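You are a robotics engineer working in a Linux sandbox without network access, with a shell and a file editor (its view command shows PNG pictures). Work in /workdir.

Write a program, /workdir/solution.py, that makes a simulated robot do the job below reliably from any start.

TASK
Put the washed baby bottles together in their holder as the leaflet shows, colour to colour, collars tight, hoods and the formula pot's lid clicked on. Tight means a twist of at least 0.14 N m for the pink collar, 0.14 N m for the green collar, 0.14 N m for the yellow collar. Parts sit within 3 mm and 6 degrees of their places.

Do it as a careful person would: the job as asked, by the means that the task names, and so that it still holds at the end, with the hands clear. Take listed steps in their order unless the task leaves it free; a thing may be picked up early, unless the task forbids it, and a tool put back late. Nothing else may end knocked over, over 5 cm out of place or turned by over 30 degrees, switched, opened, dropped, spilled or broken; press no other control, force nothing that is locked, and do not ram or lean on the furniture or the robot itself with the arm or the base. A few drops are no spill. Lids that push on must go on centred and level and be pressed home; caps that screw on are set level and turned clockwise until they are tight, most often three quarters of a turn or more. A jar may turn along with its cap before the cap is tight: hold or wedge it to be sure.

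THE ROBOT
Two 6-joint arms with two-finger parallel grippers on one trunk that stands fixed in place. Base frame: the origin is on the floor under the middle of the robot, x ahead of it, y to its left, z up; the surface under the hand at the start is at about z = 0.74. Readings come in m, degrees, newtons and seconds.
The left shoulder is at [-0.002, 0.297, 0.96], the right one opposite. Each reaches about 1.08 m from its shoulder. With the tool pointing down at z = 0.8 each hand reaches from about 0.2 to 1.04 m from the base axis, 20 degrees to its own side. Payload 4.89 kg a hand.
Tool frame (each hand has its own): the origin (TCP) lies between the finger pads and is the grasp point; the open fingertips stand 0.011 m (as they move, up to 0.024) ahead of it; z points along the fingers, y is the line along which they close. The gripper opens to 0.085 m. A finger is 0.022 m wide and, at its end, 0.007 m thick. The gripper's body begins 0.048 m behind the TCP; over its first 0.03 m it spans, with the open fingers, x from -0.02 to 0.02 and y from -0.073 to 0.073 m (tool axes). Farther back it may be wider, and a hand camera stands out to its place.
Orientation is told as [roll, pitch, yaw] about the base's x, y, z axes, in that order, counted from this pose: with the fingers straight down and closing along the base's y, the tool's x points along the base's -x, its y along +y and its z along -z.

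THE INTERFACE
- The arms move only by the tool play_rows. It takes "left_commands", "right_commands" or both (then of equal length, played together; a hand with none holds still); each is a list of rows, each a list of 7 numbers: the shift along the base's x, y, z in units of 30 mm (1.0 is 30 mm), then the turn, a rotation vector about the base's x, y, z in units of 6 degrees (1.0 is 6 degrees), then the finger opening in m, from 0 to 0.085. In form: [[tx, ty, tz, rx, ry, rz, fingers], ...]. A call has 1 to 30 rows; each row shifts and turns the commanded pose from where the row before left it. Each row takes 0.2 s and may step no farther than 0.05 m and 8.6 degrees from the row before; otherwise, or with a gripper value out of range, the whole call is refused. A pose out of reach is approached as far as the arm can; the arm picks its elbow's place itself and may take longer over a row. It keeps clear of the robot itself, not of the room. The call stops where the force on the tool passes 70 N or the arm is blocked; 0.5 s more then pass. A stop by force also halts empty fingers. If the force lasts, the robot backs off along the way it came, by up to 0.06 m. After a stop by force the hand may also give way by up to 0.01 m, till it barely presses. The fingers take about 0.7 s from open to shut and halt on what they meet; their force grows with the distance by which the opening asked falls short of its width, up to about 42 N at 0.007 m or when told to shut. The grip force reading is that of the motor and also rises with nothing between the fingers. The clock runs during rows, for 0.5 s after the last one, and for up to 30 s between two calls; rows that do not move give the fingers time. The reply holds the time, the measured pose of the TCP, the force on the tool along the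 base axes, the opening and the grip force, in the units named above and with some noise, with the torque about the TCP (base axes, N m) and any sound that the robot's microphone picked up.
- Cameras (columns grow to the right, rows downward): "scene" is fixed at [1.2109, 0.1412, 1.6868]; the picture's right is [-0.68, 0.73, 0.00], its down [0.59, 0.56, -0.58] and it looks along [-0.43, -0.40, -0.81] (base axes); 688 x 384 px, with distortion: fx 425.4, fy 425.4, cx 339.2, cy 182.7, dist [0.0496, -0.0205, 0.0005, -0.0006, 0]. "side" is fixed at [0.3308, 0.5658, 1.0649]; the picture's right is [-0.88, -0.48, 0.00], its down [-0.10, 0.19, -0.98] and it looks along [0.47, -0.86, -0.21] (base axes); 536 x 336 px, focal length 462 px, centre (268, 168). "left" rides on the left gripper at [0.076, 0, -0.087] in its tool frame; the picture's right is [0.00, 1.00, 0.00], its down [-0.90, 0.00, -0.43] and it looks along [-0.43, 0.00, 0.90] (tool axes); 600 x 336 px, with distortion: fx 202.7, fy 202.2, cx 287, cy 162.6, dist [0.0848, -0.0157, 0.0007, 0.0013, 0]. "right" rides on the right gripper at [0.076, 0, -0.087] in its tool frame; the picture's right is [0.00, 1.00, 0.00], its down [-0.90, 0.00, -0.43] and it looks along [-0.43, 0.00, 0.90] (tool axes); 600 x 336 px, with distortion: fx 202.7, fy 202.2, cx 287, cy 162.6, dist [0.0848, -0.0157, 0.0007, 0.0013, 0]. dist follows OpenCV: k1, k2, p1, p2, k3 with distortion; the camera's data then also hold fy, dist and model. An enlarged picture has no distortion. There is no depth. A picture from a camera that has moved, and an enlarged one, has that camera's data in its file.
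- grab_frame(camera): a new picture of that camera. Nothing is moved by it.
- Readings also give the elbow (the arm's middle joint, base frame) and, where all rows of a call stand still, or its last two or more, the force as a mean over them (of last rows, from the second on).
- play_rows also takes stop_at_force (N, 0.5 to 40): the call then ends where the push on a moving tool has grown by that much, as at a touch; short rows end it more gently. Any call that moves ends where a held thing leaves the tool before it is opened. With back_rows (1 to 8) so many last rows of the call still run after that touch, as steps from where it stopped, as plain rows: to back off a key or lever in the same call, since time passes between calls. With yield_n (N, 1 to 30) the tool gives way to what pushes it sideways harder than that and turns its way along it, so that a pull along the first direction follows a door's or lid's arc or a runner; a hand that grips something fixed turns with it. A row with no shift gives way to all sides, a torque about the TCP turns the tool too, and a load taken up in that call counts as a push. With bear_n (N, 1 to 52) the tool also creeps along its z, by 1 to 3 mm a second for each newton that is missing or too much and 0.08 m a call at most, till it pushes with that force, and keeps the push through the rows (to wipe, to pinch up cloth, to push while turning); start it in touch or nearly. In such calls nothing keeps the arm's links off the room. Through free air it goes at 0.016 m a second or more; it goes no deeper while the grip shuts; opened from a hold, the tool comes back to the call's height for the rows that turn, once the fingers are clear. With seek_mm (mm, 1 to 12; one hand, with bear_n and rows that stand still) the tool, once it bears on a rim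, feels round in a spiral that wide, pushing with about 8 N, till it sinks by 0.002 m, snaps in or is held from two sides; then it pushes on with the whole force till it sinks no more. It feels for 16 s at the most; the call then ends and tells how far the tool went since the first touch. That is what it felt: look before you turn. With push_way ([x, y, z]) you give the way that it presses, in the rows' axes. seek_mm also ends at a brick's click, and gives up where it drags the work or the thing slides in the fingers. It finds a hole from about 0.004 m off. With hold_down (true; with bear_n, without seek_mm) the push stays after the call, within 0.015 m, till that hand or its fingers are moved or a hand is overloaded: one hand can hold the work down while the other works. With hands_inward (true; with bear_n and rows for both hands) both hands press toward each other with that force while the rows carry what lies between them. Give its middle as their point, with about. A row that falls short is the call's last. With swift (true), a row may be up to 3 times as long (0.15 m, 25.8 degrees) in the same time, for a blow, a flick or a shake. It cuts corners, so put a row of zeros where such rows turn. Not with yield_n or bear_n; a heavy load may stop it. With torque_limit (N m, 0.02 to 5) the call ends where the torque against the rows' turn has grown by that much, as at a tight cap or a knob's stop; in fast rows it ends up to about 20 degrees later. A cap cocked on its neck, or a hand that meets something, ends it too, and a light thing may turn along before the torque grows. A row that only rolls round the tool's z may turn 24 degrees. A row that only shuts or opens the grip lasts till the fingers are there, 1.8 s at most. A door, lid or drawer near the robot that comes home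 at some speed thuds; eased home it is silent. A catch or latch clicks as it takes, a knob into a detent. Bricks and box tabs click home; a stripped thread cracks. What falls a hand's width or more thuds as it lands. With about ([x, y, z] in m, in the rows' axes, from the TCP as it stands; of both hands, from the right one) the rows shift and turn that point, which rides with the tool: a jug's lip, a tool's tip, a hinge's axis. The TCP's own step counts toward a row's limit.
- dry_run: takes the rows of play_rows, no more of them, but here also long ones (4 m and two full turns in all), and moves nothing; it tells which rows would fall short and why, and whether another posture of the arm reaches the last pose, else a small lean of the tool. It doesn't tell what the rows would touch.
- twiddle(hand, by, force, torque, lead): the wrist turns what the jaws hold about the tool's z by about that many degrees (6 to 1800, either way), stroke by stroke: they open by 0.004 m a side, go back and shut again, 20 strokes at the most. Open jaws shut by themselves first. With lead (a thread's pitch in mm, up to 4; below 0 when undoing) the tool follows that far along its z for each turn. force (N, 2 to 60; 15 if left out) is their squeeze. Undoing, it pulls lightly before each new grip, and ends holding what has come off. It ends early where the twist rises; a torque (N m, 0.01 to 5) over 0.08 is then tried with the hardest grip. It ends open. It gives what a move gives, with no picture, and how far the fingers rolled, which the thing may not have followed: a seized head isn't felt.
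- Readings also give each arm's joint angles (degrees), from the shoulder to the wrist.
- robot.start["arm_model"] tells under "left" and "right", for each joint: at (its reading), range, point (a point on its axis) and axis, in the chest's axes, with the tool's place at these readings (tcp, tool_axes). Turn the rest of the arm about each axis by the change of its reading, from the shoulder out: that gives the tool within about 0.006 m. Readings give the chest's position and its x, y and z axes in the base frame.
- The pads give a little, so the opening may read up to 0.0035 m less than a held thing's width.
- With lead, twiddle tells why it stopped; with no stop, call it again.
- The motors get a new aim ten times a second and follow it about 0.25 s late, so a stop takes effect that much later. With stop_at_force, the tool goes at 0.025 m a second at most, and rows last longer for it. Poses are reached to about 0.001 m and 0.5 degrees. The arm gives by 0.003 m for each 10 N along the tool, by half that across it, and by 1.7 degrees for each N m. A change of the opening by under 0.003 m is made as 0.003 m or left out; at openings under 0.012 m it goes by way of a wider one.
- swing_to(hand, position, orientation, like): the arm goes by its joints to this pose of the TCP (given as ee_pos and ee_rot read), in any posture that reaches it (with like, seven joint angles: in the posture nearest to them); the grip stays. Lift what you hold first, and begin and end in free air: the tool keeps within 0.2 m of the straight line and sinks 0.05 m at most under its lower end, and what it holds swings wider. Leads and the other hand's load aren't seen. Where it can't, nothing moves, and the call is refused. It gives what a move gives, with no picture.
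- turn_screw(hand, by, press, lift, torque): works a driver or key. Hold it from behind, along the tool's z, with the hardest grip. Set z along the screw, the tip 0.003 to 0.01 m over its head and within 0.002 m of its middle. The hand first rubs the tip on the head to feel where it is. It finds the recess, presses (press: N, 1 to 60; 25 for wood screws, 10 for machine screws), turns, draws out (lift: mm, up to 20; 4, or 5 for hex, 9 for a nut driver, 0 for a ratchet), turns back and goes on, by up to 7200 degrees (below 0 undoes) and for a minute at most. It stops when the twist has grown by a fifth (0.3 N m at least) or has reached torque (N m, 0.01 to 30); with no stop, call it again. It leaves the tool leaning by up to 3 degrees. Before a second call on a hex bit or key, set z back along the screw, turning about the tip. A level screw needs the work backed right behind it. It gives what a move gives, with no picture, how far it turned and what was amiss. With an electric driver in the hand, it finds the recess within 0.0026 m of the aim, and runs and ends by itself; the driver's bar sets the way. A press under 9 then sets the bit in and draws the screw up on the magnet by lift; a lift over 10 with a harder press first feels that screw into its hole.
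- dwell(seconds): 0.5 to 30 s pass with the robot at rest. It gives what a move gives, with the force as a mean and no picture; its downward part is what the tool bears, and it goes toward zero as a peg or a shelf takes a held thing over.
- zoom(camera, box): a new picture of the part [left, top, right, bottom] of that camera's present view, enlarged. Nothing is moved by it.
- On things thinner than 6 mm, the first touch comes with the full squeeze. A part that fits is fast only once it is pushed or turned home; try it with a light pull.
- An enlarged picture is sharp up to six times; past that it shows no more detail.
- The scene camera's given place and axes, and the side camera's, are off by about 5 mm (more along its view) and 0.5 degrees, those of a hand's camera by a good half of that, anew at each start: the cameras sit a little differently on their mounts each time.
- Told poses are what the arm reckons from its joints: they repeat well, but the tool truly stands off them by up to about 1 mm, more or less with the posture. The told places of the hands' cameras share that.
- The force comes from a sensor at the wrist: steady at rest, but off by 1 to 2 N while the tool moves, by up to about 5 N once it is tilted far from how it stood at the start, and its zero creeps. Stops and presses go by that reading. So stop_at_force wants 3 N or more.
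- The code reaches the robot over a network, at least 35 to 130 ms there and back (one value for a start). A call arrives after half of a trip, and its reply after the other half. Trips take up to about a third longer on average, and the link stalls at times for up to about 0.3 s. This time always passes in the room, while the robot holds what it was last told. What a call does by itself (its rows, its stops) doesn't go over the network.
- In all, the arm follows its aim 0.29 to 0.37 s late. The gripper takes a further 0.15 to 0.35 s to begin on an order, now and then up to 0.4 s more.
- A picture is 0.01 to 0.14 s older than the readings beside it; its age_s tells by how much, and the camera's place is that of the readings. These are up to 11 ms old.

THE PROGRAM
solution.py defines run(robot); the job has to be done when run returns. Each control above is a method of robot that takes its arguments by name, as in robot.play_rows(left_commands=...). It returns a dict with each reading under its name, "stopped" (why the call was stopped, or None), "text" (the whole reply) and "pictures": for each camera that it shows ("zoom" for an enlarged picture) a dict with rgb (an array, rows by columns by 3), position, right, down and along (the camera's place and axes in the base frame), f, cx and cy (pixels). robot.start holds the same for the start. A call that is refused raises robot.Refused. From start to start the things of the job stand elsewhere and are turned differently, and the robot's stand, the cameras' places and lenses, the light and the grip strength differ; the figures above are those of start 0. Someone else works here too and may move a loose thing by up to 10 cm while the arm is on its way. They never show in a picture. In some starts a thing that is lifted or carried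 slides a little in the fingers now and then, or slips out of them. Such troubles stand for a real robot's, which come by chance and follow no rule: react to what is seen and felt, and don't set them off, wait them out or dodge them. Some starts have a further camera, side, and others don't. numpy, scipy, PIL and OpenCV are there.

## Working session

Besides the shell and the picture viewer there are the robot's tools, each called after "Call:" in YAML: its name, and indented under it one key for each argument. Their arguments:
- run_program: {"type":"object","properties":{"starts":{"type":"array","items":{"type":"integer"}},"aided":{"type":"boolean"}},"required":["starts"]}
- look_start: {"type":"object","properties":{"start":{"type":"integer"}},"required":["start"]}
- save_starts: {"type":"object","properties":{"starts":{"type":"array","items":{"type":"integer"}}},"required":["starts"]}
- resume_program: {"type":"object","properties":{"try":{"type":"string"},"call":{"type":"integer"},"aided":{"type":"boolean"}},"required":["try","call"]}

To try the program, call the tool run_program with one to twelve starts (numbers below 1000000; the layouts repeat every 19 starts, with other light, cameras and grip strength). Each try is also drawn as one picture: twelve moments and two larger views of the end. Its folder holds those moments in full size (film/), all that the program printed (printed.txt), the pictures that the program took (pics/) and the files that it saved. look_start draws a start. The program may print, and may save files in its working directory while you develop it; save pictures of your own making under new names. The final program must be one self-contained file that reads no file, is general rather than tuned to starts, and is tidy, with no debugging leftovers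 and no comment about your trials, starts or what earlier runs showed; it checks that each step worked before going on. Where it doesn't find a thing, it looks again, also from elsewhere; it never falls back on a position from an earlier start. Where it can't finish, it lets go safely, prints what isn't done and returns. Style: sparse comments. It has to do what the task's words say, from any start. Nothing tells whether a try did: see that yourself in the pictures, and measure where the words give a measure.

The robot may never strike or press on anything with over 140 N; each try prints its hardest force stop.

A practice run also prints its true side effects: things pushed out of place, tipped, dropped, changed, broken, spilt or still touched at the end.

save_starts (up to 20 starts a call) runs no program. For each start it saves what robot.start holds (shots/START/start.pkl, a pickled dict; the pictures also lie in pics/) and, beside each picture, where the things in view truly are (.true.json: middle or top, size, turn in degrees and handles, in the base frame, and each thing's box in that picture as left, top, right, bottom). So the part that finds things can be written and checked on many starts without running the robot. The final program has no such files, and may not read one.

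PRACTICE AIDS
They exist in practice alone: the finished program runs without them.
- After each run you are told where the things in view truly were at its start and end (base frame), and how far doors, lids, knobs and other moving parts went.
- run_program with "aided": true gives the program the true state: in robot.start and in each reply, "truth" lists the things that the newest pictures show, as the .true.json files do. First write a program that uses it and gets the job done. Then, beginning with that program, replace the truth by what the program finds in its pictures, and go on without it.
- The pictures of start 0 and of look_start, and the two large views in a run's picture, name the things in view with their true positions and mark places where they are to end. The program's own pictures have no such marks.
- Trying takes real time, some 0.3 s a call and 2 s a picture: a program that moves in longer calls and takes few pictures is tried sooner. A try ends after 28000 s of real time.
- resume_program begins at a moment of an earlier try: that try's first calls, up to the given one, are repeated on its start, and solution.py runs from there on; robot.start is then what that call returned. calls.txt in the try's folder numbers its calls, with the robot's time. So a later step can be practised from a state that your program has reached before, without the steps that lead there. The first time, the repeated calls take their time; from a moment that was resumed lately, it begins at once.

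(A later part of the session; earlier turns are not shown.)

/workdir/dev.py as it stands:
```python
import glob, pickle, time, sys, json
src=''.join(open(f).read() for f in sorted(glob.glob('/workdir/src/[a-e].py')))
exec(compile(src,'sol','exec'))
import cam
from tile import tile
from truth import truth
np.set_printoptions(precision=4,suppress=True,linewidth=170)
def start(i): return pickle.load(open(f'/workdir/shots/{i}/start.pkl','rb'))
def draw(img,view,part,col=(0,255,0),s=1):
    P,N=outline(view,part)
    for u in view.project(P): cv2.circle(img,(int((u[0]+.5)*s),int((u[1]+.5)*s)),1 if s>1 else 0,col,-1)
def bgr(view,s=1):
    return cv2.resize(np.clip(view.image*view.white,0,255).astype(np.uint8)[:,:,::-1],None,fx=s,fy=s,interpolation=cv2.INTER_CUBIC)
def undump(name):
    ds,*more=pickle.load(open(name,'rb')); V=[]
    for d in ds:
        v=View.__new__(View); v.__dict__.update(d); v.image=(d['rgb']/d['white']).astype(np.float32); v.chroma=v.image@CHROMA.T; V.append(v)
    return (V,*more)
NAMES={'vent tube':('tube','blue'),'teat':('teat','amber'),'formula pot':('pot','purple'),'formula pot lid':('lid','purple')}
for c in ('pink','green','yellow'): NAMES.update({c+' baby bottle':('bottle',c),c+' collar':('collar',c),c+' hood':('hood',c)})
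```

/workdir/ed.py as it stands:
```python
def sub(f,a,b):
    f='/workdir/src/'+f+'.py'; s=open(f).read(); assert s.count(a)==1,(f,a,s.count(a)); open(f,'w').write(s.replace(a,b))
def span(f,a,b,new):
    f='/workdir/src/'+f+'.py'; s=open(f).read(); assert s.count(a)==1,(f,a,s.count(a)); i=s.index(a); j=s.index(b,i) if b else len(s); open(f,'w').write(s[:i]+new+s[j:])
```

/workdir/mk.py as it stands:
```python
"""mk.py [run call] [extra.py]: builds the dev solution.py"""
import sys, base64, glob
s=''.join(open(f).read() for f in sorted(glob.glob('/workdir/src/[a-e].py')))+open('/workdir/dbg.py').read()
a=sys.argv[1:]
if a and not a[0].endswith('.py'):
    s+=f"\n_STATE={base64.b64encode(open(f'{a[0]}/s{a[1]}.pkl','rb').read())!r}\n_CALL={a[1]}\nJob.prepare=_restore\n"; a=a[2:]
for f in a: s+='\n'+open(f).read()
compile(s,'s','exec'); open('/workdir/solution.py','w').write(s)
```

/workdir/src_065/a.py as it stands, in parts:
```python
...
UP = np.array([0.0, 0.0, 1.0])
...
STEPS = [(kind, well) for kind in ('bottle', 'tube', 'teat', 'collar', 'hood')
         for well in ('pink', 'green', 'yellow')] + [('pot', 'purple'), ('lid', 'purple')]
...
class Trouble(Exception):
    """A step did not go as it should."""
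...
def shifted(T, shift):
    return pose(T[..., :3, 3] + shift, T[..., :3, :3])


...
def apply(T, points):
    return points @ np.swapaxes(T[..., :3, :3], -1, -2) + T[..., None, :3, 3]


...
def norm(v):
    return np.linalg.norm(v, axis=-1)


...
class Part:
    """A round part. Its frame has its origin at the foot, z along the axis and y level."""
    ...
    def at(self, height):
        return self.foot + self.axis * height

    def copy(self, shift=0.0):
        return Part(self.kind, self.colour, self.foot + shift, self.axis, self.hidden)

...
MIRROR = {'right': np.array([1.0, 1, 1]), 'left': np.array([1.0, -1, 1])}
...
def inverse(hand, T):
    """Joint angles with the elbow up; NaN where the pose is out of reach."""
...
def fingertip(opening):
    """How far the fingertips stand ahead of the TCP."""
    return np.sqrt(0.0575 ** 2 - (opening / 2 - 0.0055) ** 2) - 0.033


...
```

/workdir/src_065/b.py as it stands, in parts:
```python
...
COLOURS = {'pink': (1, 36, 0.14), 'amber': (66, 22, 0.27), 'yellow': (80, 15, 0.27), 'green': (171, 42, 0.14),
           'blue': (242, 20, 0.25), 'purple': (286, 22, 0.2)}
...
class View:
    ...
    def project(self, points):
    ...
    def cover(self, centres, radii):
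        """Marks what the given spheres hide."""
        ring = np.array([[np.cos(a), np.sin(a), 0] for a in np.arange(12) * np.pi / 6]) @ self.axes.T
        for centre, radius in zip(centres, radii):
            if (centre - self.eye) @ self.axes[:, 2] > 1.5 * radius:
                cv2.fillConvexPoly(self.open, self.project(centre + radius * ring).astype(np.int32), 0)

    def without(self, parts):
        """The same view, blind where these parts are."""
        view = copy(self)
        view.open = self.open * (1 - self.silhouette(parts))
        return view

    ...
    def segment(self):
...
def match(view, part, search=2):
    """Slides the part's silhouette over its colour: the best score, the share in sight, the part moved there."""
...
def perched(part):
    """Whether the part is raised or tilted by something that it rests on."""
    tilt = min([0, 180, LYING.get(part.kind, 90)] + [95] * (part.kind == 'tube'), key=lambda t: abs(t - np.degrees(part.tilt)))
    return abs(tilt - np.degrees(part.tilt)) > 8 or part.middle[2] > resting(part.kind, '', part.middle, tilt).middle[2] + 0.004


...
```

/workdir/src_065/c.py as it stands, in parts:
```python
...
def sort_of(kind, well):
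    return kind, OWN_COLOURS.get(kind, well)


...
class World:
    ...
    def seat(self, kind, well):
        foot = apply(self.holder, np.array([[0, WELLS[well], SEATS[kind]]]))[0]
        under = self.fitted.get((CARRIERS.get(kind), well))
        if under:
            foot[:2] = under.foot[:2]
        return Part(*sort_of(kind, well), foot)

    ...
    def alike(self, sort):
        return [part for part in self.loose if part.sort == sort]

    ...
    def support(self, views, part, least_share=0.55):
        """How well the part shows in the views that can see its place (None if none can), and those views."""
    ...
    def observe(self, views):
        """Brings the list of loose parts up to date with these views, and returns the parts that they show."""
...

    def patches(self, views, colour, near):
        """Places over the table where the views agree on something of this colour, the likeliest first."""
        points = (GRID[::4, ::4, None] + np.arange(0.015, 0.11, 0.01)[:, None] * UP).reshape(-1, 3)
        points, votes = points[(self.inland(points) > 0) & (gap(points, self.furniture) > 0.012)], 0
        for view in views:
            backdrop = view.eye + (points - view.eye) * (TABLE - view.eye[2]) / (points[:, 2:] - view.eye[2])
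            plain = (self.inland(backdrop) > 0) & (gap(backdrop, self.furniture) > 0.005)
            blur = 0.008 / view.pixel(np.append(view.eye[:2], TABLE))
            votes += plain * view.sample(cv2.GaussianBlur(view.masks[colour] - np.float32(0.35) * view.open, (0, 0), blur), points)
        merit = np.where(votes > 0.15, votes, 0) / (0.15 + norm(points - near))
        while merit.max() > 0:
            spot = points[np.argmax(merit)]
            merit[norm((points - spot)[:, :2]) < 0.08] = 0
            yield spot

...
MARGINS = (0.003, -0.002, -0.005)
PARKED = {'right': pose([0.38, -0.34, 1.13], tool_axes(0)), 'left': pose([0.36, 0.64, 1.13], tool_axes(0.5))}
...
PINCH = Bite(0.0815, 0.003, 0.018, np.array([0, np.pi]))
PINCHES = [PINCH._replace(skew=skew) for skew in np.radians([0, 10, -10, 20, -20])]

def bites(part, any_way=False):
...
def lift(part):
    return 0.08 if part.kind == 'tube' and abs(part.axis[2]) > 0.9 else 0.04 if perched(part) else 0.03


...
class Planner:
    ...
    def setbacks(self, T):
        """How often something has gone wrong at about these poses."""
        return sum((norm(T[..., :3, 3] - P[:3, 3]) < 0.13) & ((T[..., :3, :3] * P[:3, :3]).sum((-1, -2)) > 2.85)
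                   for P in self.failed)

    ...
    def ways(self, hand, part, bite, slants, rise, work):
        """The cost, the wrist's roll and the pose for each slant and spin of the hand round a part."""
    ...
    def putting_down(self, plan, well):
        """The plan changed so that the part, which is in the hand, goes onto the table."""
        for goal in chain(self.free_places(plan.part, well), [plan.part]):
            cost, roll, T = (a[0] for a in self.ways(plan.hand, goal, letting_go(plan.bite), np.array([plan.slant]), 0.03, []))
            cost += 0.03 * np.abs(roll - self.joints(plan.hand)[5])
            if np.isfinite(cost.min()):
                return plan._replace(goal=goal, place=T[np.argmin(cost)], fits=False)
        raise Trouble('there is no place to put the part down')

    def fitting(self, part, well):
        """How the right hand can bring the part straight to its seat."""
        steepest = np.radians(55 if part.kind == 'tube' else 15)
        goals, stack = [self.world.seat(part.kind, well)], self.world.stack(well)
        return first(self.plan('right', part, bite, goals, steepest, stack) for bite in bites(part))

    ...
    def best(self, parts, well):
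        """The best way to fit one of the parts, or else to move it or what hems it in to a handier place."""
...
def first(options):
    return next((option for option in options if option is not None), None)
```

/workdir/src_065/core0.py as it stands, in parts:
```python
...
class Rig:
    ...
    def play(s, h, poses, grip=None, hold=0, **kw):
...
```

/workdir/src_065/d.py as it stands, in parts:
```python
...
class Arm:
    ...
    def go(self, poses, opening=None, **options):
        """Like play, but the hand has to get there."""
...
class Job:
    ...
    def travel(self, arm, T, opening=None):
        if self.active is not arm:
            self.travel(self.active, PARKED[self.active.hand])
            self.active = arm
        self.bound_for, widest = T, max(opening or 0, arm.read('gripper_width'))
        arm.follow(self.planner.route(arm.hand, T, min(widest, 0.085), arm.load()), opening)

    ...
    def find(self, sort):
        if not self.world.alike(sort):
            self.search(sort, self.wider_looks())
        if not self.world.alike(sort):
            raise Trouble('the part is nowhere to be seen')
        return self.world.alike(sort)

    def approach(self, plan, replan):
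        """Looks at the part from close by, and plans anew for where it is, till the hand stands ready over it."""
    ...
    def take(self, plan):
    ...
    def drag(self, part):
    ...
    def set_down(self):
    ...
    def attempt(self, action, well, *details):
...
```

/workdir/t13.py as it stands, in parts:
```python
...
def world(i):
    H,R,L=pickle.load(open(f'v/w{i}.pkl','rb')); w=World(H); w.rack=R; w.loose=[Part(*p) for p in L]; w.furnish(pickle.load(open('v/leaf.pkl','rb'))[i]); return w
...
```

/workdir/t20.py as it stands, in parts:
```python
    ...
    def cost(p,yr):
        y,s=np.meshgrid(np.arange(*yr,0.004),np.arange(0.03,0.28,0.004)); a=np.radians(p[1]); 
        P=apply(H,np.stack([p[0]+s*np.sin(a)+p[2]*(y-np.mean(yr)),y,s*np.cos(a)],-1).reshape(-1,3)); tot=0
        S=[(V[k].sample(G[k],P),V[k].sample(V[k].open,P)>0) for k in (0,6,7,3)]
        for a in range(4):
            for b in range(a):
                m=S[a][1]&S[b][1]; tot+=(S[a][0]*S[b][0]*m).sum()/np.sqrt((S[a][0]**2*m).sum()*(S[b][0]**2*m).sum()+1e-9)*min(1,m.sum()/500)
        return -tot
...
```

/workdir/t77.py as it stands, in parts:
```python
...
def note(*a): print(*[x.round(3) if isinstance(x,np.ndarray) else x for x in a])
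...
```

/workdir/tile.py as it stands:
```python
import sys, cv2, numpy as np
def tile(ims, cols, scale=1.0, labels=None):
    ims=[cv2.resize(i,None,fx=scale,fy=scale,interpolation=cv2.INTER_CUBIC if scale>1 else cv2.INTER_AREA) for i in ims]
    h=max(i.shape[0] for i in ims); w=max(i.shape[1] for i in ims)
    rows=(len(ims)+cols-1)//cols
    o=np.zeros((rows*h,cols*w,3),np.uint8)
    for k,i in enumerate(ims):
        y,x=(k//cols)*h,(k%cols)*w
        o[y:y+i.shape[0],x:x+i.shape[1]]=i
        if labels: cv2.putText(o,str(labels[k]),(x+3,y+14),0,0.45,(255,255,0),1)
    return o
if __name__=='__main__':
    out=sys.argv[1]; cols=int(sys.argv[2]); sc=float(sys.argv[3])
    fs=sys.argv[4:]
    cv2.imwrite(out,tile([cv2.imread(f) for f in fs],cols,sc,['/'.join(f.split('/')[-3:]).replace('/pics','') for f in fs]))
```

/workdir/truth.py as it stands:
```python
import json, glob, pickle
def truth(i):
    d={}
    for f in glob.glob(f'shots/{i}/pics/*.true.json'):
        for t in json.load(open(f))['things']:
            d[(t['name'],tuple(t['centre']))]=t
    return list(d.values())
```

```bash
cd /workdir && cat > t86.py <<'E'
from t13 import *
def table(i):
    w=world(i); Q={h:inverse(h,PARKED[h]) for h in MIRROR}; pl=Planner(w,lambda h:Q[h])
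    for st in STEPS[:3]:
        w.fitted[st]=w.seat(*st); w.loose=[p for p in w.loose if p.sort!=st]
    for part in w.alike(('tube','blue')):
        pl.least=0.003
        if pl.fitting(part,'pink'): continue
        print(i,part.middle.round(3),round(np.degrees(part.heading)))
        for b in bites(part,True):
            row=[]
            for h in MIRROR:
                for pl.least in MARGINS:
                    c,_,T=pl.ways(h,part,b,b.slants,lift(part),[part])
                    if np.isfinite(c).any():
                        k=np.unravel_index(np.argmin(c),c.shape); row.append(f'{h[0]}{pl.least*1000:.0f}: {c.min():.1f} sl{np.degrees(b.slants[k[0]]):.0f} st{np.degrees(np.arccos(-T[k][2,2])):.0f}')
            print('    ',b.reach,round(b.opening,3),round(np.degrees(b.skew)),' | '.join(row))
for i in map(int,sys.argv[1:]): table(i)
E
python t86.py 8 7 3
```

```text
8 [0.976 0.122 0.752] -46
     0.072 0.054 0 l-2: 3.8 sl105 st27 | l-5: 3.8 sl105 st27
     0.042 0.021 0 l-2: 2.6 sl90 st14 | l-5: 2.6 sl90 st14
     0.028 0.021 0 l-5: 3.7 sl85 st11
     0.072 0.043 0 l3: 5.7 sl-120 st44 | l-2: 3.2 sl100 st22 | l-5: 3.2 sl100 st22
     0.0815 0.018 0 
     0.0815 0.018 10 
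     0.0815 0.018 -10 l-2: 3.7 sl180 st22 | l-5: 3.7 sl180 st22
     0.0815 0.018 20 
     0.0815 0.018 -20 l3: 4.0 sl180 st32 | l-2: 4.0 sl180 st32 | l-5: 4.0 sl180 st32
8 [0.719 0.208 0.76 ] 44
     0.072 0.054 0 r-2: 3.1 sl115 st22 | r-5: 3.1 sl115 st22 | l3: 2.4 sl-95 st20 | l-2: 2.4 sl-95 st20 | l-5: 2.4 sl-95 st20
     0.042 0.021 0 r3: 2.2 sl110 st18 | r-2: 1.8 sl100 st5 | r-5: 1.8 sl100 st5 | l3: 2.2 sl-110 st18 | l-2: 1.7 sl95 st0 | l-5: 1.7 sl95 st0
     0.028 0.021 0 r3: 0.8 sl100 st5 | r-2: 0.8 sl100 st5 | r-5: 0.8 sl100 st5 | l3: 0.6 sl-95 st0 | l-2: 0.6 sl-95 st0 | l-5: 0.6 sl-95 st0
     0.072 0.043 0 r3: 2.9 sl105 st22 | r-2: 2.8 sl110 st18 | r-5: 2.8 sl110 st18 | l3: 2.7 sl-95 st20 | l-2: 2.7 sl85 st14 | l-5: 2.6 sl100 st11
     0.0815 0.018 0 l3: 0.4 sl0 st5 | l-2: 0.4 sl0 st5 | l-5: 0.4 sl0 st5
     0.0815 0.018 10 l3: 1.4 sl0 st15 | l-2: 1.4 sl0 st15 | l-5: 1.4 sl0 st15
     0.0815 0.018 -10 l3: 0.4 sl0 st5 | l-2: 0.4 sl0 st5 | l-5: 0.4 sl0 st5
     0.0815 0.018 20 l3: 3.0 sl0 st25 | l-2: 3.0 sl0 st25 | l-5: 3.0 sl0 st25
     0.0815 0.018 -20 r3: 1.5 sl180 st15 | r-2: 1.5 sl180 st15 | r-5: 1.5 sl180 st15 | l3: 1.5 sl0 st15 | l-2: 1.5 sl0 st15 | l-5: 1.5 sl0 st15
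7 [0.925 0.064 0.752] 62
     0.072 0.054 0 r3: 2.6 sl-110 st32 | r-2: 2.6 sl-110 st32 | r-5: 2.6 sl-110 st32 | l3: 1.0 sl-85 st11 | l-2: 1.0 sl-85 st11 | l-5: 1.0 sl-85 st11
     0.042 0.021 0 r3: 2.0 sl-100 st22 | r-2: 2.0 sl-100 st22 | r-5: 2.0 sl-100 st22 | l3: 0.6 sl-80 st10 | l-2: 0.6 sl-80 st10 | l-5: 0.6 sl-80 st10
     0.028 0.021 0 l3: 0.6 sl-80 st10 | l-2: 0.6 sl-80 st10 | l-5: 0.6 sl-80 st10
     0.072 0.043 0 r3: 2.6 sl-110 st32 | r-2: 2.6 sl-110 st32 | r-5: 2.6 sl-110 st32 | l3: 0.8 sl-85 st11 | l-2: 0.8 sl-85 st11 | l-5: 0.8 sl-85 st11
     0.0815 0.018 0 r3: 4.5 sl0 st41 | r-2: 4.5 sl0 st41 | r-5: 4.5 sl0 st41 | l3: 0.9 sl0 st14 | l-2: 0.9 sl0 st14 | l-5: 0.9 sl0 st14
     0.0815 0.018 10 l3: 0.5 sl0 st10 | l-2: 0.5 sl0 st10 | l-5: 0.5 sl0 st10
     0.0815 0.018 -10 r3: 2.6 sl180 st28 | r-2: 2.6 sl180 st28 | r-5: 2.6 sl180 st28 | l3: 2.1 sl0 st22 | l-2: 2.1 sl0 st22 | l-5: 2.1 sl0 st22
     0.0815 0.018 20 l3: 0.9 sl0 st14 | l-2: 0.9 sl0 st14 | l-5: 0.9 sl0 st14
     0.0815 0.018 -20 r3: 4.0 sl0 st32 | r-2: 4.0 sl0 st32 | r-5: 4.0 sl0 st32 | l3: 4.0 sl0 st32 | l-2: 4.0 sl0 st32 | l-5: 4.0 sl0 st32
7 [1.079 0.075 0.752] 89
     0.072 0.054 0 
     0.042 0.021 0 
     0.028 0.021 0 
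     0.072 0.043 0 
     0.0815 0.018 0 
     0.0815 0.018 10 l-5: 5.9 sl0 st39
     0.0815 0.018 -10 
     0.0815 0.018 20 l-2: 5.1 sl0 st40 | l-5: 5.1 sl0 st40
     0.0815 0.018 -20 
3 [0.909 0.08  0.752] -90
     0.072 0.054 0 
     0.042 0.021 0 
     0.028 0.021 0 
     0.072 0.043 0 
     0.0815 0.018 0 r-2: 3.8 sl0 st22 | r-5: 3.8 sl0 st22 | l3: 1.4 sl0 st10 | l-2: 1.4 sl0 st10 | l-5: 1.4 sl0 st10
     0.0815 0.018 10 r-2: 2.6 sl0 st20 | r-5: 2.6 sl0 st20 | l3: 1.2 sl0 st10 | l-2: 1.2 sl0 st10 | l-5: 1.2 sl0 st10
     0.0815 0.018 -10 l3: 2.3 sl180 st20 | l-2: 2.3 sl180 st20 | l-5: 2.3 sl180 st20
     0.0815 0.018 20 r3: 1.9 sl0 st14 | r-2: 1.9 sl0 st14 | r-5: 1.9 sl0 st14 | l3: 1.9 sl0 st14 | l-2: 1.9 sl0 st14 | l-5: 1.9 sl0 st14
     0.0815 0.018 -20 l3: 4.2 sl180 st30 | l-2: 4.2 sl180 st30 | l-5: 4.2 sl180 st30
3 [0.681 0.172 0.76 ] -147
     0.072 0.054 0 r3: 1.7 sl-95 st10 | r-2: 1.7 sl-95 st10 | r-5: 1.7 sl-95 st10 | l3: 1.7 sl-95 st10 | l-2: 1.7 sl-95 st10 | l-5: 1.7 sl-95 st10
     0.042 0.021 0 r3: 4.5 sl-95 st30 | r-2: 2.1 sl-95 st10 | r-5: 2.1 sl-90 st5 | l3: 4.5 sl-95 st30 | l-2: 2.1 sl-95 st10 | l-5: 2.1 sl90 st5
     0.028 0.021 0 r3: 2.9 sl-95 st20 | r-2: 2.2 sl-90 st11 | r-5: 2.2 sl-90 st11 | l3: 2.9 sl95 st20 | l-2: 2.2 sl-90 st11 | l-5: 2.2 sl-90 st11
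     0.072 0.043 0 r3: 2.5 sl-90 st21 | r-2: 1.6 sl-95 st0 | r-5: 1.6 sl-95 st0 | l3: 2.5 sl-90 st21 | l-2: 1.6 sl95 st0 | l-5: 1.6 sl95 st0
     0.0815 0.018 0 r3: 0.3 sl0 st5 | r-2: 0.3 sl0 st5 | r-5: 0.3 sl0 st5 | l3: 0.3 sl0 st5 | l-2: 0.3 sl0 st5 | l-5: 0.3 sl0 st5
     0.0815 0.018 10 r3: 1.2 sl0 st15 | r-2: 1.2 sl0 st15 | r-5: 1.2 sl0 st15 | l3: 1.2 sl0 st15 | l-2: 1.2 sl0 st15 | l-5: 1.2 sl0 st15
     0.0815 0.018 -10 r3: 0.3 sl0 st5 | r-2: 0.3 sl0 st5 | r-5: 0.3 sl0 st5 | l3: 0.3 sl0 st5 | l-2: 0.3 sl0 st5 | l-5: 0.3 sl0 st5
     0.0815 0.018 20 r3: 2.7 sl0 st25 | r-2: 2.7 sl0 st25 | r-5: 2.7 sl0 st25 | l3: 2.7 sl0 st25 | l-2: 2.7 sl0 st25 | l-5: 2.7 sl0 st25
     0.0815 0.018 -20 r3: 1.9 sl0 st18 | r-2: 1.9 sl0 st18 | r-5: 1.9 sl0 st18 | l3: 1.4 sl0 st18 | l-2: 1.4 sl0 st18 | l-5: 1.4 sl0 st18
```

```bash
cd /workdir && cat x8.py; cat x10.py; grep -n "bare(" src/*.py
```

```text
_RNG = np.random.default_rng()
_P = {'bottle': 0.3, 'tube': 0.4, 'teat': 0.3, 'collar': 0.25, 'hood': 0.25, 'pot': 0.3, 'lid': 0.3}
_travel = Job.travel
def _travel_drop(self, arm, T, opening=None):
    if self.active is arm and arm.held and _RNG.random() < _P[arm.held.kind] and _S.get('drops', 0) < 12:
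        _S['drop'] = arm
    try:
        _travel(self, arm, T, opening)
    finally:
        _S['drop'] = None
Job.travel = _travel_drop
_get = _Spy.__getattr__
def _get_drop(self, name):
    call = _get(self, name)
    def dropping(**kw):
        arm = _S.get('drop')
        if name == 'play_rows' and arm and len(kw[arm.hand + '_commands']) > 4:
            rows = [list(r) for r in kw[arm.hand + '_commands']]
            k = int(_RNG.integers(0, len(rows) - 3))
            w = float(min(0.085, arm.read('gripper_width') + 0.012))
            rows = rows[:k] + [r[:6] + [w] for r in rows[k:k + 3]]
            _S['drop'] = None; _S['drops'] = _S.get('drops', 0) + 1
            r = dict(call(**{arm.hand + '_commands': rows}))
            r['stopped'] = 'the held thing left the tool'
            note('DROP', arm.held.kind, arm.held.colour, np.array(r[arm.hand + '_ee_pos']))
            return r
        return call(**kw)
    return dropping
_Spy.__getattr__ = _get_drop
def _work(self):
    world, planner = self.world, self.planner
    def flip(well):
        part = world.alike(('lid', 'purple'))[0]
        def replan(p):
            b = bites(p)[0]._replace(slants=np.radians([45.0]))
            return first(planner.plan('right', p, b, [p]) for b in (b, b._replace(slants=np.radians([35.0])), b._replace(slants=np.radians([25.0]))))
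        plan = replan(part)
        self.take(self.approach(plan, replan))
        spot = next(planner.open_spots(part))
        for h in (0.07, 0.09, 0.11, 0.13, 0.16):
            T = pose(spot + UP * h, tool_axes(SPINS, self.plan.slant - np.radians(150) + 0 * SPINS))
            room, q = planner.room_for('right', T[None], 0.06)
            if room.max() > 0.01: break
        self.travel(self.right, T[np.argmax(room)])
        self.right.held = None
        self.right.play(opening=0.08)
        self.right.go([shifted(self.right.pose, UP * 0.08)])
        self.recover('purple')
        print('lid now', h, [(p.middle.round(3), np.degrees(p.tilt).round()) for p in world.alike(('lid', 'purple'))])
    for step in [('bottle', 'pink'), ('pot', 'purple'), ('lid', 'purple')]:
        if step[0] == 'lid': self.attempt(flip, 'purple')
        for _ in range(8):
            if step not in self.done:
                self.attempt(self.add, *step[::-1])
    print(self.done)
Job.work = _work
src/c.py:167:    def bare(self, views, known):
src/c.py:201:        views, best = self.bare(views, others), first(part for part in doubtful if part in seen)
src/d.py:233:            for spot in islice(world.patches(world.bare(views, known), sort[1], near), 2):
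```

```bash
cd /workdir && cat > /tmp/e.py <<'E'
from ed import *
span('c',"    def bare(self, views, known):","    def patches(",'''    def bare(self, views, known, colour):
        """The views, blind where the fitted and these loose parts are, unless the colour shows in front of them."""
        parts, bare = [*self.fitted.values(), *known], []
        for view in views:
            view = view.without(part for part in parts if abs(COLOURS[part.colour][0] - COLOURS[colour][0]) < 50)
            view.segment()
            view.open &= view.without(parts).open | view.masks[colour]
            bare.append(view)
        return bare

''')
sub('c',"self.bare(views, others), first","self.bare(views, others, sort[1]), first")
sub('d',"world.bare(views, known), sort[1]","world.bare(views, known, sort[1]), sort[1]")
sub('c',"np.radians([0, 10, -10, 20, -20])","np.radians([0, 10, 20])")
sub('c',"""            if np.isfinite(cost.min()):
                return plan._replace""","""            if np.isfinite(cost.min()) and self.setbacks(T[np.argmin(cost)]) < 2:
                return plan._replace""")
E
PYTHONPATH=.:$PYTHONPATH python /tmp/e.py
cat > x12.py <<'E'
_RNG = np.random.default_rng()
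def _work(self):
    world, planner = self.world, self.planner
    def perch(well, kind, base):
        part, pot = world.alike((kind, well))[0], world.alike(base)[0]
        a = _RNG.uniform(0, 6.28)
        goal = Part(kind, well, pot.at(pot.length + 0.02) + _RNG.uniform(0.004, 0.012) * np.array([np.cos(a), np.sin(a), 0]))
        replan = lambda p: first(planner.plan('right', p, b, [goal], 0.3) for b in bites(p))
        plan = replan(part)
        if plan is None: print('cannot perch', kind); return
        self.take(self.approach(plan, replan))
        self.travel(self.right, shifted(self.plan.place, UP * 0.03))
        self.right.go([shifted(self.plan.place, -UP * 0.014)])
        self.right.held = None
        self.right.play(opening=0.08)
        self.right.go([shifted(self.right.pose, UP * 0.08)])
        note('PERCHED', goal.middle)
        raise Trouble('perched ' + kind)
    def fetch(well, kind):
        parts = self.find(sort_of(kind, well))
        self.touched = first(filter(perched, parts))
        if not perched(parts[0]) and parts[0].tilt < 0.1:
            print('down', kind, parts[0].middle.round(3)); return True
        plan = planner.best(parts, well)
        if plan is None or sum(norm(spot - plan.part.middle) < 0.02 for spot in self.misses) > 1:
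            self.misses.clear()
            return self.drag(plan.part if plan else parts[0])
        self.take(self.approach(plan, lambda p: planner.best([p], well)))
        self.set_down()
    for well, kind in (('yellow', 'collar'), ('green', 'hood'), ('pink', 'collar')):
        self.attempt(perch, well, kind, ('pot', 'purple'))
        for _ in range(4):
            if self.attempt(fetch, well, kind): break
        else: return
Job.work = _work
E
python mk.py x12.py; for i in 0 1 2 3 4 5 6 7 8 9 10 11 12 13 14 15 16 17 18; do echo $i; done | xargs -P 4 -n 5 python t13.py | sort -n
```

```text
0 37s [bo r35/70] tu55t co15 po15 [li r40/74]
1 38s [bo r25/70] [tu r-80/54] [tu r-85/54] co2 po8 li5
2 36s bo15 [tu r0/18] te2 s155 [po r30/70]
3 38s [tu l180/18] [tu r-85/54] te10 s150 ho2 [po r-20/70] li10
4 30s te5 [te r30/53] s130 co15 s145 ho10 po15 [li r35/74]
5 42s s135 co5 s145 [ho r-30/68] [po r-20/70] [li r25/74]
6 38s tu55t s145 [co r-25/68] [po r-30/70] li8
7 34s <hood r25> [bo r20/70] bo10 pbo12 [bo r-25/70] bo2 pbo4 ptu12 [tu r-105/54] ptu4 ~ [tu l0/18k] te15 te8 te2 co15 s65 pco12 co8 s160 pco4 [co r-25/68] co2 ho15 pho12 ho8 pho8 ho2 [li r40/74]
8 39s tu50t [tu l-120/43] [tu l-95/54] te2 s145 [co r-25/68] ho10 [li r30/74]
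9 27s [bo r30/70] [tu r-90/54] te8 s135 s145 ho15
10 34s [tu r-80/21] [tu l180/18] s150 co10 ho15
11 39s [bo r20/70] [tu r80/54] [tu l-80/54] [te r-40/53] s145 co15 co5 [li r-35/74]
12 41s [bo r20/70] [tu r80/54] [tu l-80/21] te10 s135 s145 ho10 [po r-35/70]
13 40s tu55t te8 [te r20/53] s145 co2 s155 [po r-20/70] [li r25/74]
14 27s bo10 [tu r80/54] [te r25/53] po5 li2
15 38s [tu r90/54] [te r-25/53] s145 ho10 po2
16 47s [bo r20/70] [tu l90/21] [tu r-80/54] co15 ~ li2
17 44s [bo r25/70] bo15 [tu r80/54] [te r35/53] s135 s145 [ho r-35/68] [ho l-2/68] po8 li2
18 35s tu55t s155 po10 [li r35/74]
```

Call:
run_program:
  starts: [10,4,12,2]
  aided: true

```text
start 10: the program ran to its end; ended at 347 s after 157 calls; force stops 0; side effects: none; picture: runs/068_start10/film.png
truly, at the start (base frame, m): pink baby bottle middle [0.527, -0.159, 0.795], turned 54.0 degrees; vent tube middle [0.692, -0.042, 0.751], turned 174.0 degrees; teat middle [0.634, 0.0, 0.759], turned -68.0 degrees; green baby bottle middle [0.777, -0.127, 0.795], turned -73.0 degrees; vent tube middle [0.538, 0.126, 0.76], turned 5.0 degrees; teat middle [0.783, -0.262, 0.759], turned -178.0 degrees; yellow baby bottle middle [0.558, -0.037, 0.795], turned -121.0 degrees; vent tube middle [0.75, 0.105, 0.751], turned -129.0 degrees; teat middle [0.478, -0.539, 0.759], turned 159.0 degrees; formula pot middle [0.636, -0.475, 0.771], turned -107.0 degrees; pink collar middle [0.54, -0.256, 0.75], turned -135.0 degrees; pink hood middle [0.6, -0.591, 0.763], turned 12.0 degrees; green collar middle [0.51, -0.377, 0.75], turned 12.0 degrees; green hood middle [0.788, -0.382, 0.763], turned 96.0 degrees; yellow collar middle [0.674, -0.558, 0.75], turned 153.0 degrees; yellow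 hood middle [0.411, -0.069, 0.763], turned 3.0 degrees
truly, at the end (base frame, m): pink baby bottle middle [0.527, -0.159, 0.795], turned 54.0 degrees; vent tube middle [0.692, -0.042, 0.751], turned 174.0 degrees; teat middle [0.634, 0.0, 0.759], turned -68.0 degrees; green baby bottle middle [0.777, -0.127, 0.795], turned -73.0 degrees; vent tube middle [0.538, 0.126, 0.76], turned 5.0 degrees; teat middle [0.783, -0.262, 0.759], turned -178.0 degrees; yellow baby bottle middle [0.558, -0.037, 0.795], turned -121.0 degrees; vent tube middle [0.75, 0.105, 0.751], turned -129.0 degrees; teat middle [0.478, -0.539, 0.759], turned 159.0 degrees; formula pot middle [0.635, -0.475, 0.771], turned -106.0 degrees; pink collar middle [0.44, 0.041, 0.75], turned -110.0 degrees; pink hood middle [0.6, -0.591, 0.763], turned 12.0 degrees; green collar middle [0.51, -0.377, 0.75], turned 12.0 degrees; green hood middle [0.42, -0.201, 0.763], turned -163.0 degrees; yellow collar middle [0.439, -0.081, 0.75], turned -149.0 degrees; yellow hood middle [0.387, -0.08, 0.763], turned -19.0 degrees
At the yellow well: perched collar.
down collar [ 0.44 -0.08  0.75]
At the green well: perched hood.
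down hood [ 0.42  -0.2    0.763]
At the pink well: perched collar.
down collar [0.44 0.04 0.75]
Not done: bottle in the pink well, bottle in the green well, bottle in the yellow well, tube in the pink well, tube in the green well, tube in the yellow well, teat in the pink well, teat in the green well, teat in the yellow well, collar in the pink well, collar in the green well, collar in the yellow well, hood in the pink well, hood in the green well, hood in the yellow well, pot in the purple well, lid in the purple well.

start 4: the program ran to its end; ended at 443 s after 202 calls; force stops 0; side effects: none; picture: runs/068_start4/film.png
truly, at the start (base frame, m): pink baby bottle middle [0.706, -0.232, 0.795], turned -171.0 degrees; vent tube middle [0.381, 0.253, 0.751], turned 57.0 degrees; teat middle [0.711, 0.222, 0.759], turned -133.0 degrees; green baby bottle middle [0.631, 0.066, 0.795], turned -26.0 degrees; vent tube middle [0.389, -0.089, 0.751], turned 100.0 degrees; teat middle [0.422, -0.227, 0.759], turned -15.0 degrees; yellow baby bottle middle [0.717, -0.11, 0.795], turned 99.0 degrees; vent tube middle [0.568, 0.212, 0.76], turned -16.0 degrees; teat middle [0.551, -0.517, 0.759], turned -83.0 degrees; formula pot middle [0.803, -0.444, 0.771], turned -165.0 degrees; pink collar middle [0.358, 0.077, 0.75], turned 150.0 degrees; pink hood middle [0.457, -0.447, 0.763], turned 53.0 degrees; green collar middle [0.647, -0.443, 0.75], turned -55.0 degrees; green hood middle [0.5, -0.214, 0.763], turned 156.0 degrees; yellow collar middle [0.549, 0.108, 0.75], turned 79.0 degrees; yellow hood middle [0.453, 0.114, 0.763], turned 58.0 degrees
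truly, at the end (base frame, m): pink baby bottle middle [0.706, -0.232, 0.795], turned -171.0 degrees; vent tube middle [0.381, 0.253, 0.751], turned 57.0 degrees; teat middle [0.711, 0.222, 0.759], turned -133.0 degrees; green baby bottle middle [0.631, 0.066, 0.795], turned -26.0 degrees; vent tube middle [0.389, -0.089, 0.751], turned 100.0 degrees; teat middle [0.422, -0.227, 0.759], turned -15.0 degrees; yellow baby bottle middle [0.717, -0.11, 0.795], turned 99.0 degrees; vent tube middle [0.568, 0.212, 0.76], turned -16.0 degrees; teat middle [0.551, -0.517, 0.759], turned -83.0 degrees; formula pot middle [0.803, -0.438, 0.771], turned -162.0 degrees; pink collar middle [0.36, 0.02, 0.75], turned 140.0 degrees; pink hood middle [0.457, -0.447, 0.763], turned 53.0 degrees; green collar middle [0.647, -0.443, 0.75], turned -55.0 degrees; green hood middle [0.479, -0.002, 0.763], turned 51.0 degrees; yellow collar middle [0.4, -0.34, 0.75], turned -30.0 degrees; yellow hood middle [0.453, 0.114, 0.763], turned 58.0 degrees
At the yellow well: perched collar.
down collar [ 0.4  -0.34  0.75]
At the green well: perched hood.
down hood [0.48  0.    0.763]
At the pink well: perched collar.
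down collar [0.36 0.02 0.75]
Not done: bottle in the pink well, bottle in the green well, bottle in the yellow well, tube in the pink well, tube in the green well, tube in the yellow well, teat in the pink well, teat in the green well, teat in the yellow well, collar in the pink well, collar in the green well, collar in the yellow well, hood in the pink well, hood in the green well, hood in the yellow well, pot in the purple well, lid in the purple well.

start 12: the program ran to its end; ended at 54 s after 22 calls; force stops 0; side effects: none; picture: runs/068_start12/film.png
truly, at the start (base frame, m): pink baby bottle middle [0.601, -0.484, 0.795], turned -135.0 degrees; vent tube middle [0.774, -0.095, 0.751], turned -58.0 degrees; teat middle [0.547, -0.291, 0.759], turned -10.0 degrees; green baby bottle middle [0.56, -0.117, 0.795], turned -121.0 degrees; vent tube middle [0.77, 0.229, 0.751], turned -68.0 degrees; teat middle [0.536, -0.025, 0.759], turned 123.0 degrees; yellow baby bottle middle [0.657, 0.097, 0.795], turned 78.0 degrees; vent tube middle [0.492, -0.124, 0.751], turned -17.0 degrees; teat middle [0.844, -0.424, 0.759], turned -38.0 degrees; formula pot middle [0.735, -0.525, 0.771], turned 77.0 degrees; pink collar middle [0.353, 0.072, 0.75], turned 3.0 degrees; pink hood middle [0.707, -0.435, 0.763], turned 94.0 degrees; green collar middle [0.577, -0.367, 0.75], turned 76.0 degrees; green hood middle [0.577, 0.142, 0.763], turned 126.0 degrees; yellow collar middle [0.498, -0.372, 0.75], turned -159.0 degrees; yellow hood middle [0.434, -0.042, 0.763], turned -50.0 degrees
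truly, at the end (base frame, m): pink baby bottle middle [0.601, -0.484, 0.795], turned -135.0 degrees; vent tube middle [0.774, -0.095, 0.751], turned -58.0 degrees; teat middle [0.547, -0.291, 0.759], turned -10.0 degrees; green baby bottle middle [0.56, -0.117, 0.795], turned -121.0 degrees; vent tube middle [0.77, 0.229, 0.751], turned -68.0 degrees; teat middle [0.536, -0.025, 0.759], turned 123.0 degrees; yellow baby bottle middle [0.657, 0.097, 0.795], turned 78.0 degrees; vent tube middle [0.492, -0.124, 0.751], turned -17.0 degrees; teat middle [0.844, -0.424, 0.759], turned -38.0 degrees; formula pot middle [0.735, -0.525, 0.771], turned 77.0 degrees; pink collar middle [0.353, 0.072, 0.75], turned 3.0 degrees; pink hood middle [0.707, -0.435, 0.763], turned 94.0 degrees; green collar middle [0.577, -0.367, 0.75], turned 76.0 degrees; green hood middle [0.577, 0.142, 0.763], turned 126.0 degrees; yellow collar middle [0.498, -0.372, 0.75], turned -159.0 degrees; yellow hood middle [0.434, -0.042, 0.763], turned -50.0 degrees
cannot perch collar
down collar [ 0.497 -0.372  0.75 ]
cannot perch hood
down hood [0.577 0.142 0.763]
cannot perch collar
down collar [0.354 0.073 0.75 ]
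Not done: bottle in the pink well, bottle in the green well, bottle in the yellow well, tube in the pink well, tube in the green well, tube in the yellow well, teat in the pink well, teat in the green well, teat in the yellow well, collar in the pink well, collar in the green well, collar in the yellow well, hood in the pink well, hood in the green well, hood in the yellow well, pot in the purple well, lid in the purple well.

start 2: the program ran to its end; ended at 64 s after 22 calls; force stops 0; side effects: none; picture: runs/068_start2/film.png
truly, at the start (base frame, m): pink baby bottle middle [0.756, -0.502, 0.795], turned -150.0 degrees; vent tube middle [0.922, 0.02, 0.751], turned -176.0 degrees; teat middle [0.647, -0.187, 0.759], turned -30.0 degrees; green baby bottle middle [0.513, 0.111, 0.795], turned 143.0 degrees; vent tube middle [0.618, 0.068, 0.751], turned 31.0 degrees; teat middle [0.593, -0.247, 0.759], turned -119.0 degrees; yellow baby bottle middle [0.628, -0.042, 0.795], turned -95.0 degrees; vent tube middle [0.568, -0.107, 0.751], turned 87.0 degrees; teat middle [0.66, -0.457, 0.759], turned -117.0 degrees; formula pot middle [0.591, -0.584, 0.771], turned 169.0 degrees; pink collar middle [0.453, -0.083, 0.75], turned 12.0 degrees; pink hood middle [0.736, -0.428, 0.763], turned 4.0 degrees; green collar middle [0.579, -0.336, 0.75], turned -165.0 degrees; green hood middle [0.862, -0.119, 0.763], turned -89.0 degrees; yellow collar middle [0.667, -0.311, 0.75], turned -171.0 degrees; yellow hood middle [0.773, 0.11, 0.763], turned 27.0 degrees
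truly, at the end (base frame, m): pink baby bottle middle [0.756, -0.502, 0.795], turned -150.0 degrees; vent tube middle [0.922, 0.02, 0.751], turned -176.0 degrees; teat middle [0.647, -0.187, 0.759], turned -30.0 degrees; green baby bottle middle [0.513, 0.111, 0.795], turned 143.0 degrees; vent tube middle [0.618, 0.068, 0.751], turned 31.0 degrees; teat middle [0.593, -0.247, 0.759], turned -119.0 degrees; yellow baby bottle middle [0.628, -0.042, 0.795], turned -95.0 degrees; vent tube middle [0.568, -0.107, 0.751], turned 87.0 degrees; teat middle [0.66, -0.457, 0.759], turned -117.0 degrees; formula pot middle [0.591, -0.584, 0.771], turned 169.0 degrees; pink collar middle [0.453, -0.083, 0.75], turned 12.0 degrees; pink hood middle [0.736, -0.428, 0.763], turned 4.0 degrees; green collar middle [0.579, -0.336, 0.75], turned -165.0 degrees; green hood middle [0.862, -0.119, 0.763], turned -89.0 degrees; yellow collar middle [0.667, -0.311, 0.75], turned -171.0 degrees; yellow hood middle [0.773, 0.11, 0.763], turned 27.0 degrees
cannot perch collar
down collar [ 0.668 -0.312  0.75 ]
cannot perch hood
down hood [ 0.865 -0.12   0.763]
cannot perch collar
down collar [ 0.456 -0.082  0.75 ]
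Not done: bottle in the pink well, bottle in the green well, bottle in the yellow well, tube in the pink well, tube in the green well, tube in the yellow well, teat in the pink well, teat in the green well, teat in the yellow well, collar in the pink well, collar in the green well, collar in the yellow well, hood in the pink well, hood in the green well, hood in the yellow well, pot in the purple well, lid in the purple well.
```

```bash
cd /workdir && cut -c1-200 runs/068_start10/log.txt | grep -v "track" | head -60
```

```text
0/v-1 spot [0.663 -0.255] 0.898
9/v3 holder right [0.658 -0.253] 0.9856 [0.001 -0.001 -0.007] [-0.003 0.001 0.002]
24/v10 take right collar yellow [0.675 -0.556 0.750] 0.9228 err [0.9, 1.7, 0.0] tilt 0/0 open 0.068 slant 10 False 
29/v10   width 0.0481 38.9
34/v10 PERCHED [0.630 -0.467 0.832]
34/v10 TROUBLE yellow ('collar', ('pot', 'purple')) perched collar
40/v12   confirm bottle 0.2716 [-7.88 -3.26] err [-127.1, -89.6, 6.0] tilt 0/0
40/v12   confirm bottle 0.2875 [-7.9 4.11] err [92.0, -252.2, 6.0] tilt 0/0
40/v12   patch ('collar', 'yellow') [0.630 -0.490 0.755]
49/v16   flat None 0.45
49/v16     free 0.7309 True True [0.999 0.975 0.996 0.981] err [0.8, 2.4, -0.4] tilt 1/0
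49/v16     free 0.5284 True True [0.999 0.969 0.991 0.980] err [1.0, 1.8, -4.6] tilt 168/0
49/v16     free 0.6939 True True [0.999 0.974 0.996 0.981] err [0.8, 2.6, -0.7] tilt 2/0
49/v16     free 0.5217 True True [0.998 0.974 0.993 0.977] err [1.3, 1.9, -4.9] tilt 166/0
49/v16     free 0.7309 True True [0.999 0.974 0.996 0.984] err [0.8, 2.5, -0.4] tilt 1/0
49/v16     free 0.4 False True [0.999 0.969 0.994 0.976] err [-0.3, 2.0, -3.6] tilt 149/0
49/v16   pinned (np.True_, array([ 0.63077325, -0.46654489,  0.81160288]), 'err [0.8, 2.5, -0.4] tilt 1/0')
50/v16 take right collar yellow [0.631 -0.467 0.812] 0 err [0.8, 2.5, -0.4] tilt 1/0 open 0.068 slant 0 False 
55/v16   width 0.0473 40
58/v17   in hand 0.1127 0.0464 37.7 0.8797 [-0.147 0.018 -1.36] prior err [-3.6, 0.6, -0.7] tilt 1/35 fit err [-3.7, 0.6, -2.1] tilt 1/35
60/v17   set down [0.440 -0.080 0.750] 0.01276
65/v18 take right hood green [0.789 -0.381 0.763] 0.8966 err [1.2, 1.4, 0.0] tilt 0/0 open 0.068 slant 0 False 
70/v18   width 0.0481 39.6
75/v18 PERCHED [0.642 -0.472 0.845]
75/v18 TROUBLE green ('hood', ('pot', 'purple')) perched hood
81/v20   confirm bottle 0.2812 [-7.83 -3.51] err [-127.2, -89.9, 6.0] tilt 0/0
81/v20   confirm bottle 0.2843 [-8.02 4.15] err [91.8, -252.3, 6.0] tilt 0/0
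81/v20   patch ('hood', 'green') [0.680 -0.470 0.755]
89/v24   flat err [0.8, 2.0, -0.9] tilt 90/90 0.9378
89/v24     free 0.8665 True False [0.996 0.994 0.992 0.636] err [0.6, 2.1, -1.0] tilt 93/90
89/v24     free 0.7012 True False [0.989 0.971 0.989 0.483] err [-2.4, 1.3, -0.9] tilt 91/90
89/v24     free 0.6866 True False [0.994 0.977 0.986 0.609] err [-2.3, 1.5, -0.9] tilt 85/90
89/v24     free 0.7021 True False [0.989 0.971 0.989 0.491] err [-2.4, 1.3, -0.8] tilt 92/90
89/v24     free 0.8694 True False [0.996 0.994 0.992 0.636] err [0.6, 2.1, -1.0] tilt 93/90
89/v24     free 0.8665 True False [0.996 0.994 0.992 0.636] err [0.6, 2.1, -1.0] tilt 93/90
89/v24   pinned (np.False_, array([ 0.6818012 , -0.46297575,  0.7631249 ]), 'err [0.8, 2.0, -0.9] tilt 90/90')
92/v25 take right hood green [0.681 -0.463 0.763] 0.9421 err [0.5, 2.0, -0.6] tilt 90/90 open 0.068 slant -110 False 
97/v25   width 0.0477 39.2
101/v26   in hand 0.6364 0.0477 39.8 0.9355 [1.48 0.102 -0.476] prior err [0.5, 0.0, -0.0] tilt 90/90 fit err [2.0, 0.1, -0.5] tilt 90/90
103/v26   set down [0.420 -0.200 0.763] -0.0001785
108/v27 take right hood green [0.420 -0.197 0.763] 0.8758 err [1.2, 2.2, -0.9] tilt 90/90 open 0.068 slant -50 False 
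112/v27   width 0.0481 39.9
115/v28   in hand 0.7364 0.0481 40.1 0.98 [0.832 -1.17 4.64] prior err [-1.0, 1.3, -1.2] tilt 0/1 fit err [-0.2, 0.1, 3.4] tilt 0/1
117/v28   set down [0.420 -0.200 0.763] 0.003418
122/v29 take right collar pink [0.540 -0.254 0.750] 0.8011 err [0.5, 2.3, 0.0] tilt 0/0 open 0.068 slant 0 False 
124/v29   width 0.0473 39.7
129/v29 PERCHED [0.635 -0.481 0.832]
129/v29 TROUBLE pink ('collar', ('pot', 'purple')) perched collar
135/v31   confirm bottle 0.2744 [-7.89 -3.45] err [-127.2, -89.6, 6.0] tilt 0/0
135/v31   confirm bottle 0.2894 [-8.04 4.09] err [91.8, -252.1, 6.0] tilt 0/0
135/v31   patch ('collar', 'pink') [0.640 -0.500 0.765]
143/v35   flat None 0.45
143/v35     free 0.4531 False True [0.999 0.998 0.999 0.999] err [2.1, 2.1, -6.5] tilt 161/0
143/v35     free 0.4431 False True [0.999 0.996 0.999 0.999] err [2.3, 2.1, -6.9] tilt 156/0
143/v35     free 0.5749 True True [0.999 0.998 0.999 0.999] err [0.8, 2.8, -1.6] tilt 9/0
143/v35     free 0.5203 True True [0.999 0.999 0.999 0.999] err [0.9, 2.3, -0.5] tilt 1/0
143/v35     free 0.494 False True [0.999 0.997 0.999 0.999] err [2.1, 2.2, -6.6] tilt 159/0
143/v35     free 0.4519 False True [0.999 0.996 0.999 0.999] err [2.0, 2.2, -6.3] tilt 161/0
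143/v35   pinned (np.True_, array([ 0.6358136 , -0.47818136,  0.81038631]), 'err [0.8, 2.8, -1.6] tilt 9/0')
144/v35 take right collar pink [0.636 -0.478 0.810] 0 err [0.8, 2.8, -1.6] tilt 9/0 open 0.068 slant 5 False 
```

```bash
cd /workdir && cat > t87.py <<'E'
from t13 import *
run='runs/068_start10'
w=world(10); w.loose=[]
L=lambda ks:[undump(f'{run}/v{k}.pkl')[0][0] for k in ks]
def show(t): print(t,[(p.kind,p.middle.round(3)) for p in w.loose if p.colour=='yellow'])
w.observe(L(range(0,10))); show('survey')
w.observe(L([10])); show('v10')
w.loose=[p for p in w.loose if p.sort!=('collar','yellow')]
V=L([11,12]); w.observe(V); show('review')
V=L([13,14,15,16]); 
for p in w.alike(('hood','yellow')):
    for v in V: v.segment()
    print(w.support(V,p),[match(v,p)[:2] for v in V])
w.observe(V); show('sides')
cv2.imwrite('v/a.png',np.vstack([np.hstack([bgr(v) for v in V[:2]]),np.hstack([bgr(v) for v in V[2:]])]))
E
python t87.py
```

```text
survey [('hood', array([ 0.412, -0.068,  0.763])), ('bottle', array([ 0.559, -0.035,  0.795])), ('collar', array([ 0.675, -0.557,  0.75 ]))]
v10 [('collar', array([ 0.675, -0.556,  0.75 ])), ('hood', array([ 0.412, -0.068,  0.763])), ('bottle', array([ 0.559, -0.035,  0.795]))]
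review [('bottle', array([ 0.558, -0.035,  0.795])), ('collar', array([ 0.622, -0.51 ,  0.763])), ('hood', array([ 0.412, -0.068,  0.763]))]
(np.float64(0.0), [<dev.View object at 0x7f2e2b8ffa10>]) [(0.0, 0.0), (0.0, 0.6674418449401855), (0.0, 0.0), (0.0, 0.0)]
sides [('bottle', array([ 0.558, -0.035,  0.795]))]
```

```bash
cd /workdir && cat >> t87.py <<'E'
p=Part('hood','yellow',[0.412,-0.068,0.74]); v=V[1]; im=bgr(v,2); draw(im,v,p,s=2); cv2.imwrite('v/a.png',im); print(v.project(p.middle),v.eye)
E
python t87.py | tail -1
```

```text
[391.2647 307.651 ] [ 0.6302 -0.5594  0.9901]
```

View /workdir/v/a.png

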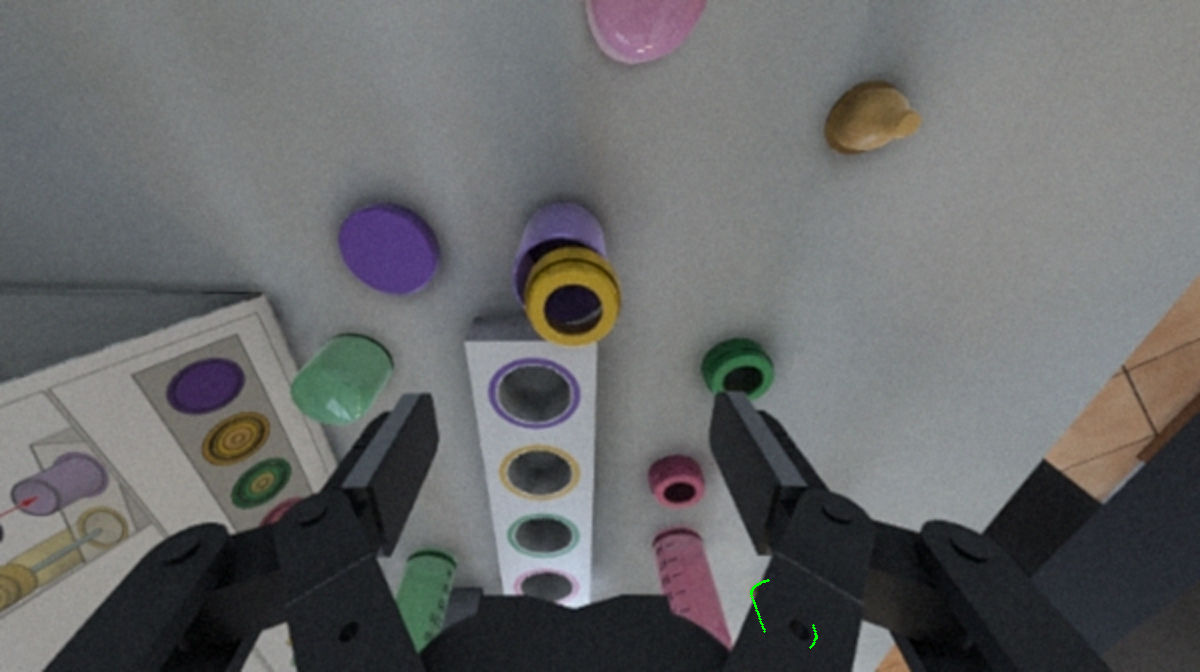

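```bash
cd /workdir && cat > t88.py <<'E'
from dev import *
ims=[]
for run,k,op in (('068_start10',14,0.085),('068_start10',10,0.068),('068_start10',17,0.0464),('067_start8',51,0.0027)):
    V,T,held,tr=undump(f'runs/{run}/v{k}.pkl'); v=V[0]
    old=v.open.copy()
    y,tip=op/2,fingertip(op)
    S=np.array([(i*0.011,j*(0.0127+s*(y+0.005-0.0127)),-0.086+s*(tip-0.042+0.086),0.009) for s in (0.3,0.55,0.8) for i in (1,-1) for j in (1,-1)])
    v.cover(apply(T,S[:,:3]),S[:,3]+0.001)
    im=bgr(v); im=np.clip(im*1.5,0,255).astype(np.uint8)
    for m,c in ((v.open,(0,0,255)),(old,(0,255,0))):
        cv2.drawContours(im,cv2.findContours(1-m,cv2.RETR_LIST,cv2.CHAIN_APPROX_NONE)[0],-1,c,1)
    ims.append(im)
cv2.imwrite('v/a.png',np.vstack([np.hstack(ims[:2]),np.hstack(ims[2:])]))
E
python t88.py
```

```text
(no output)
```

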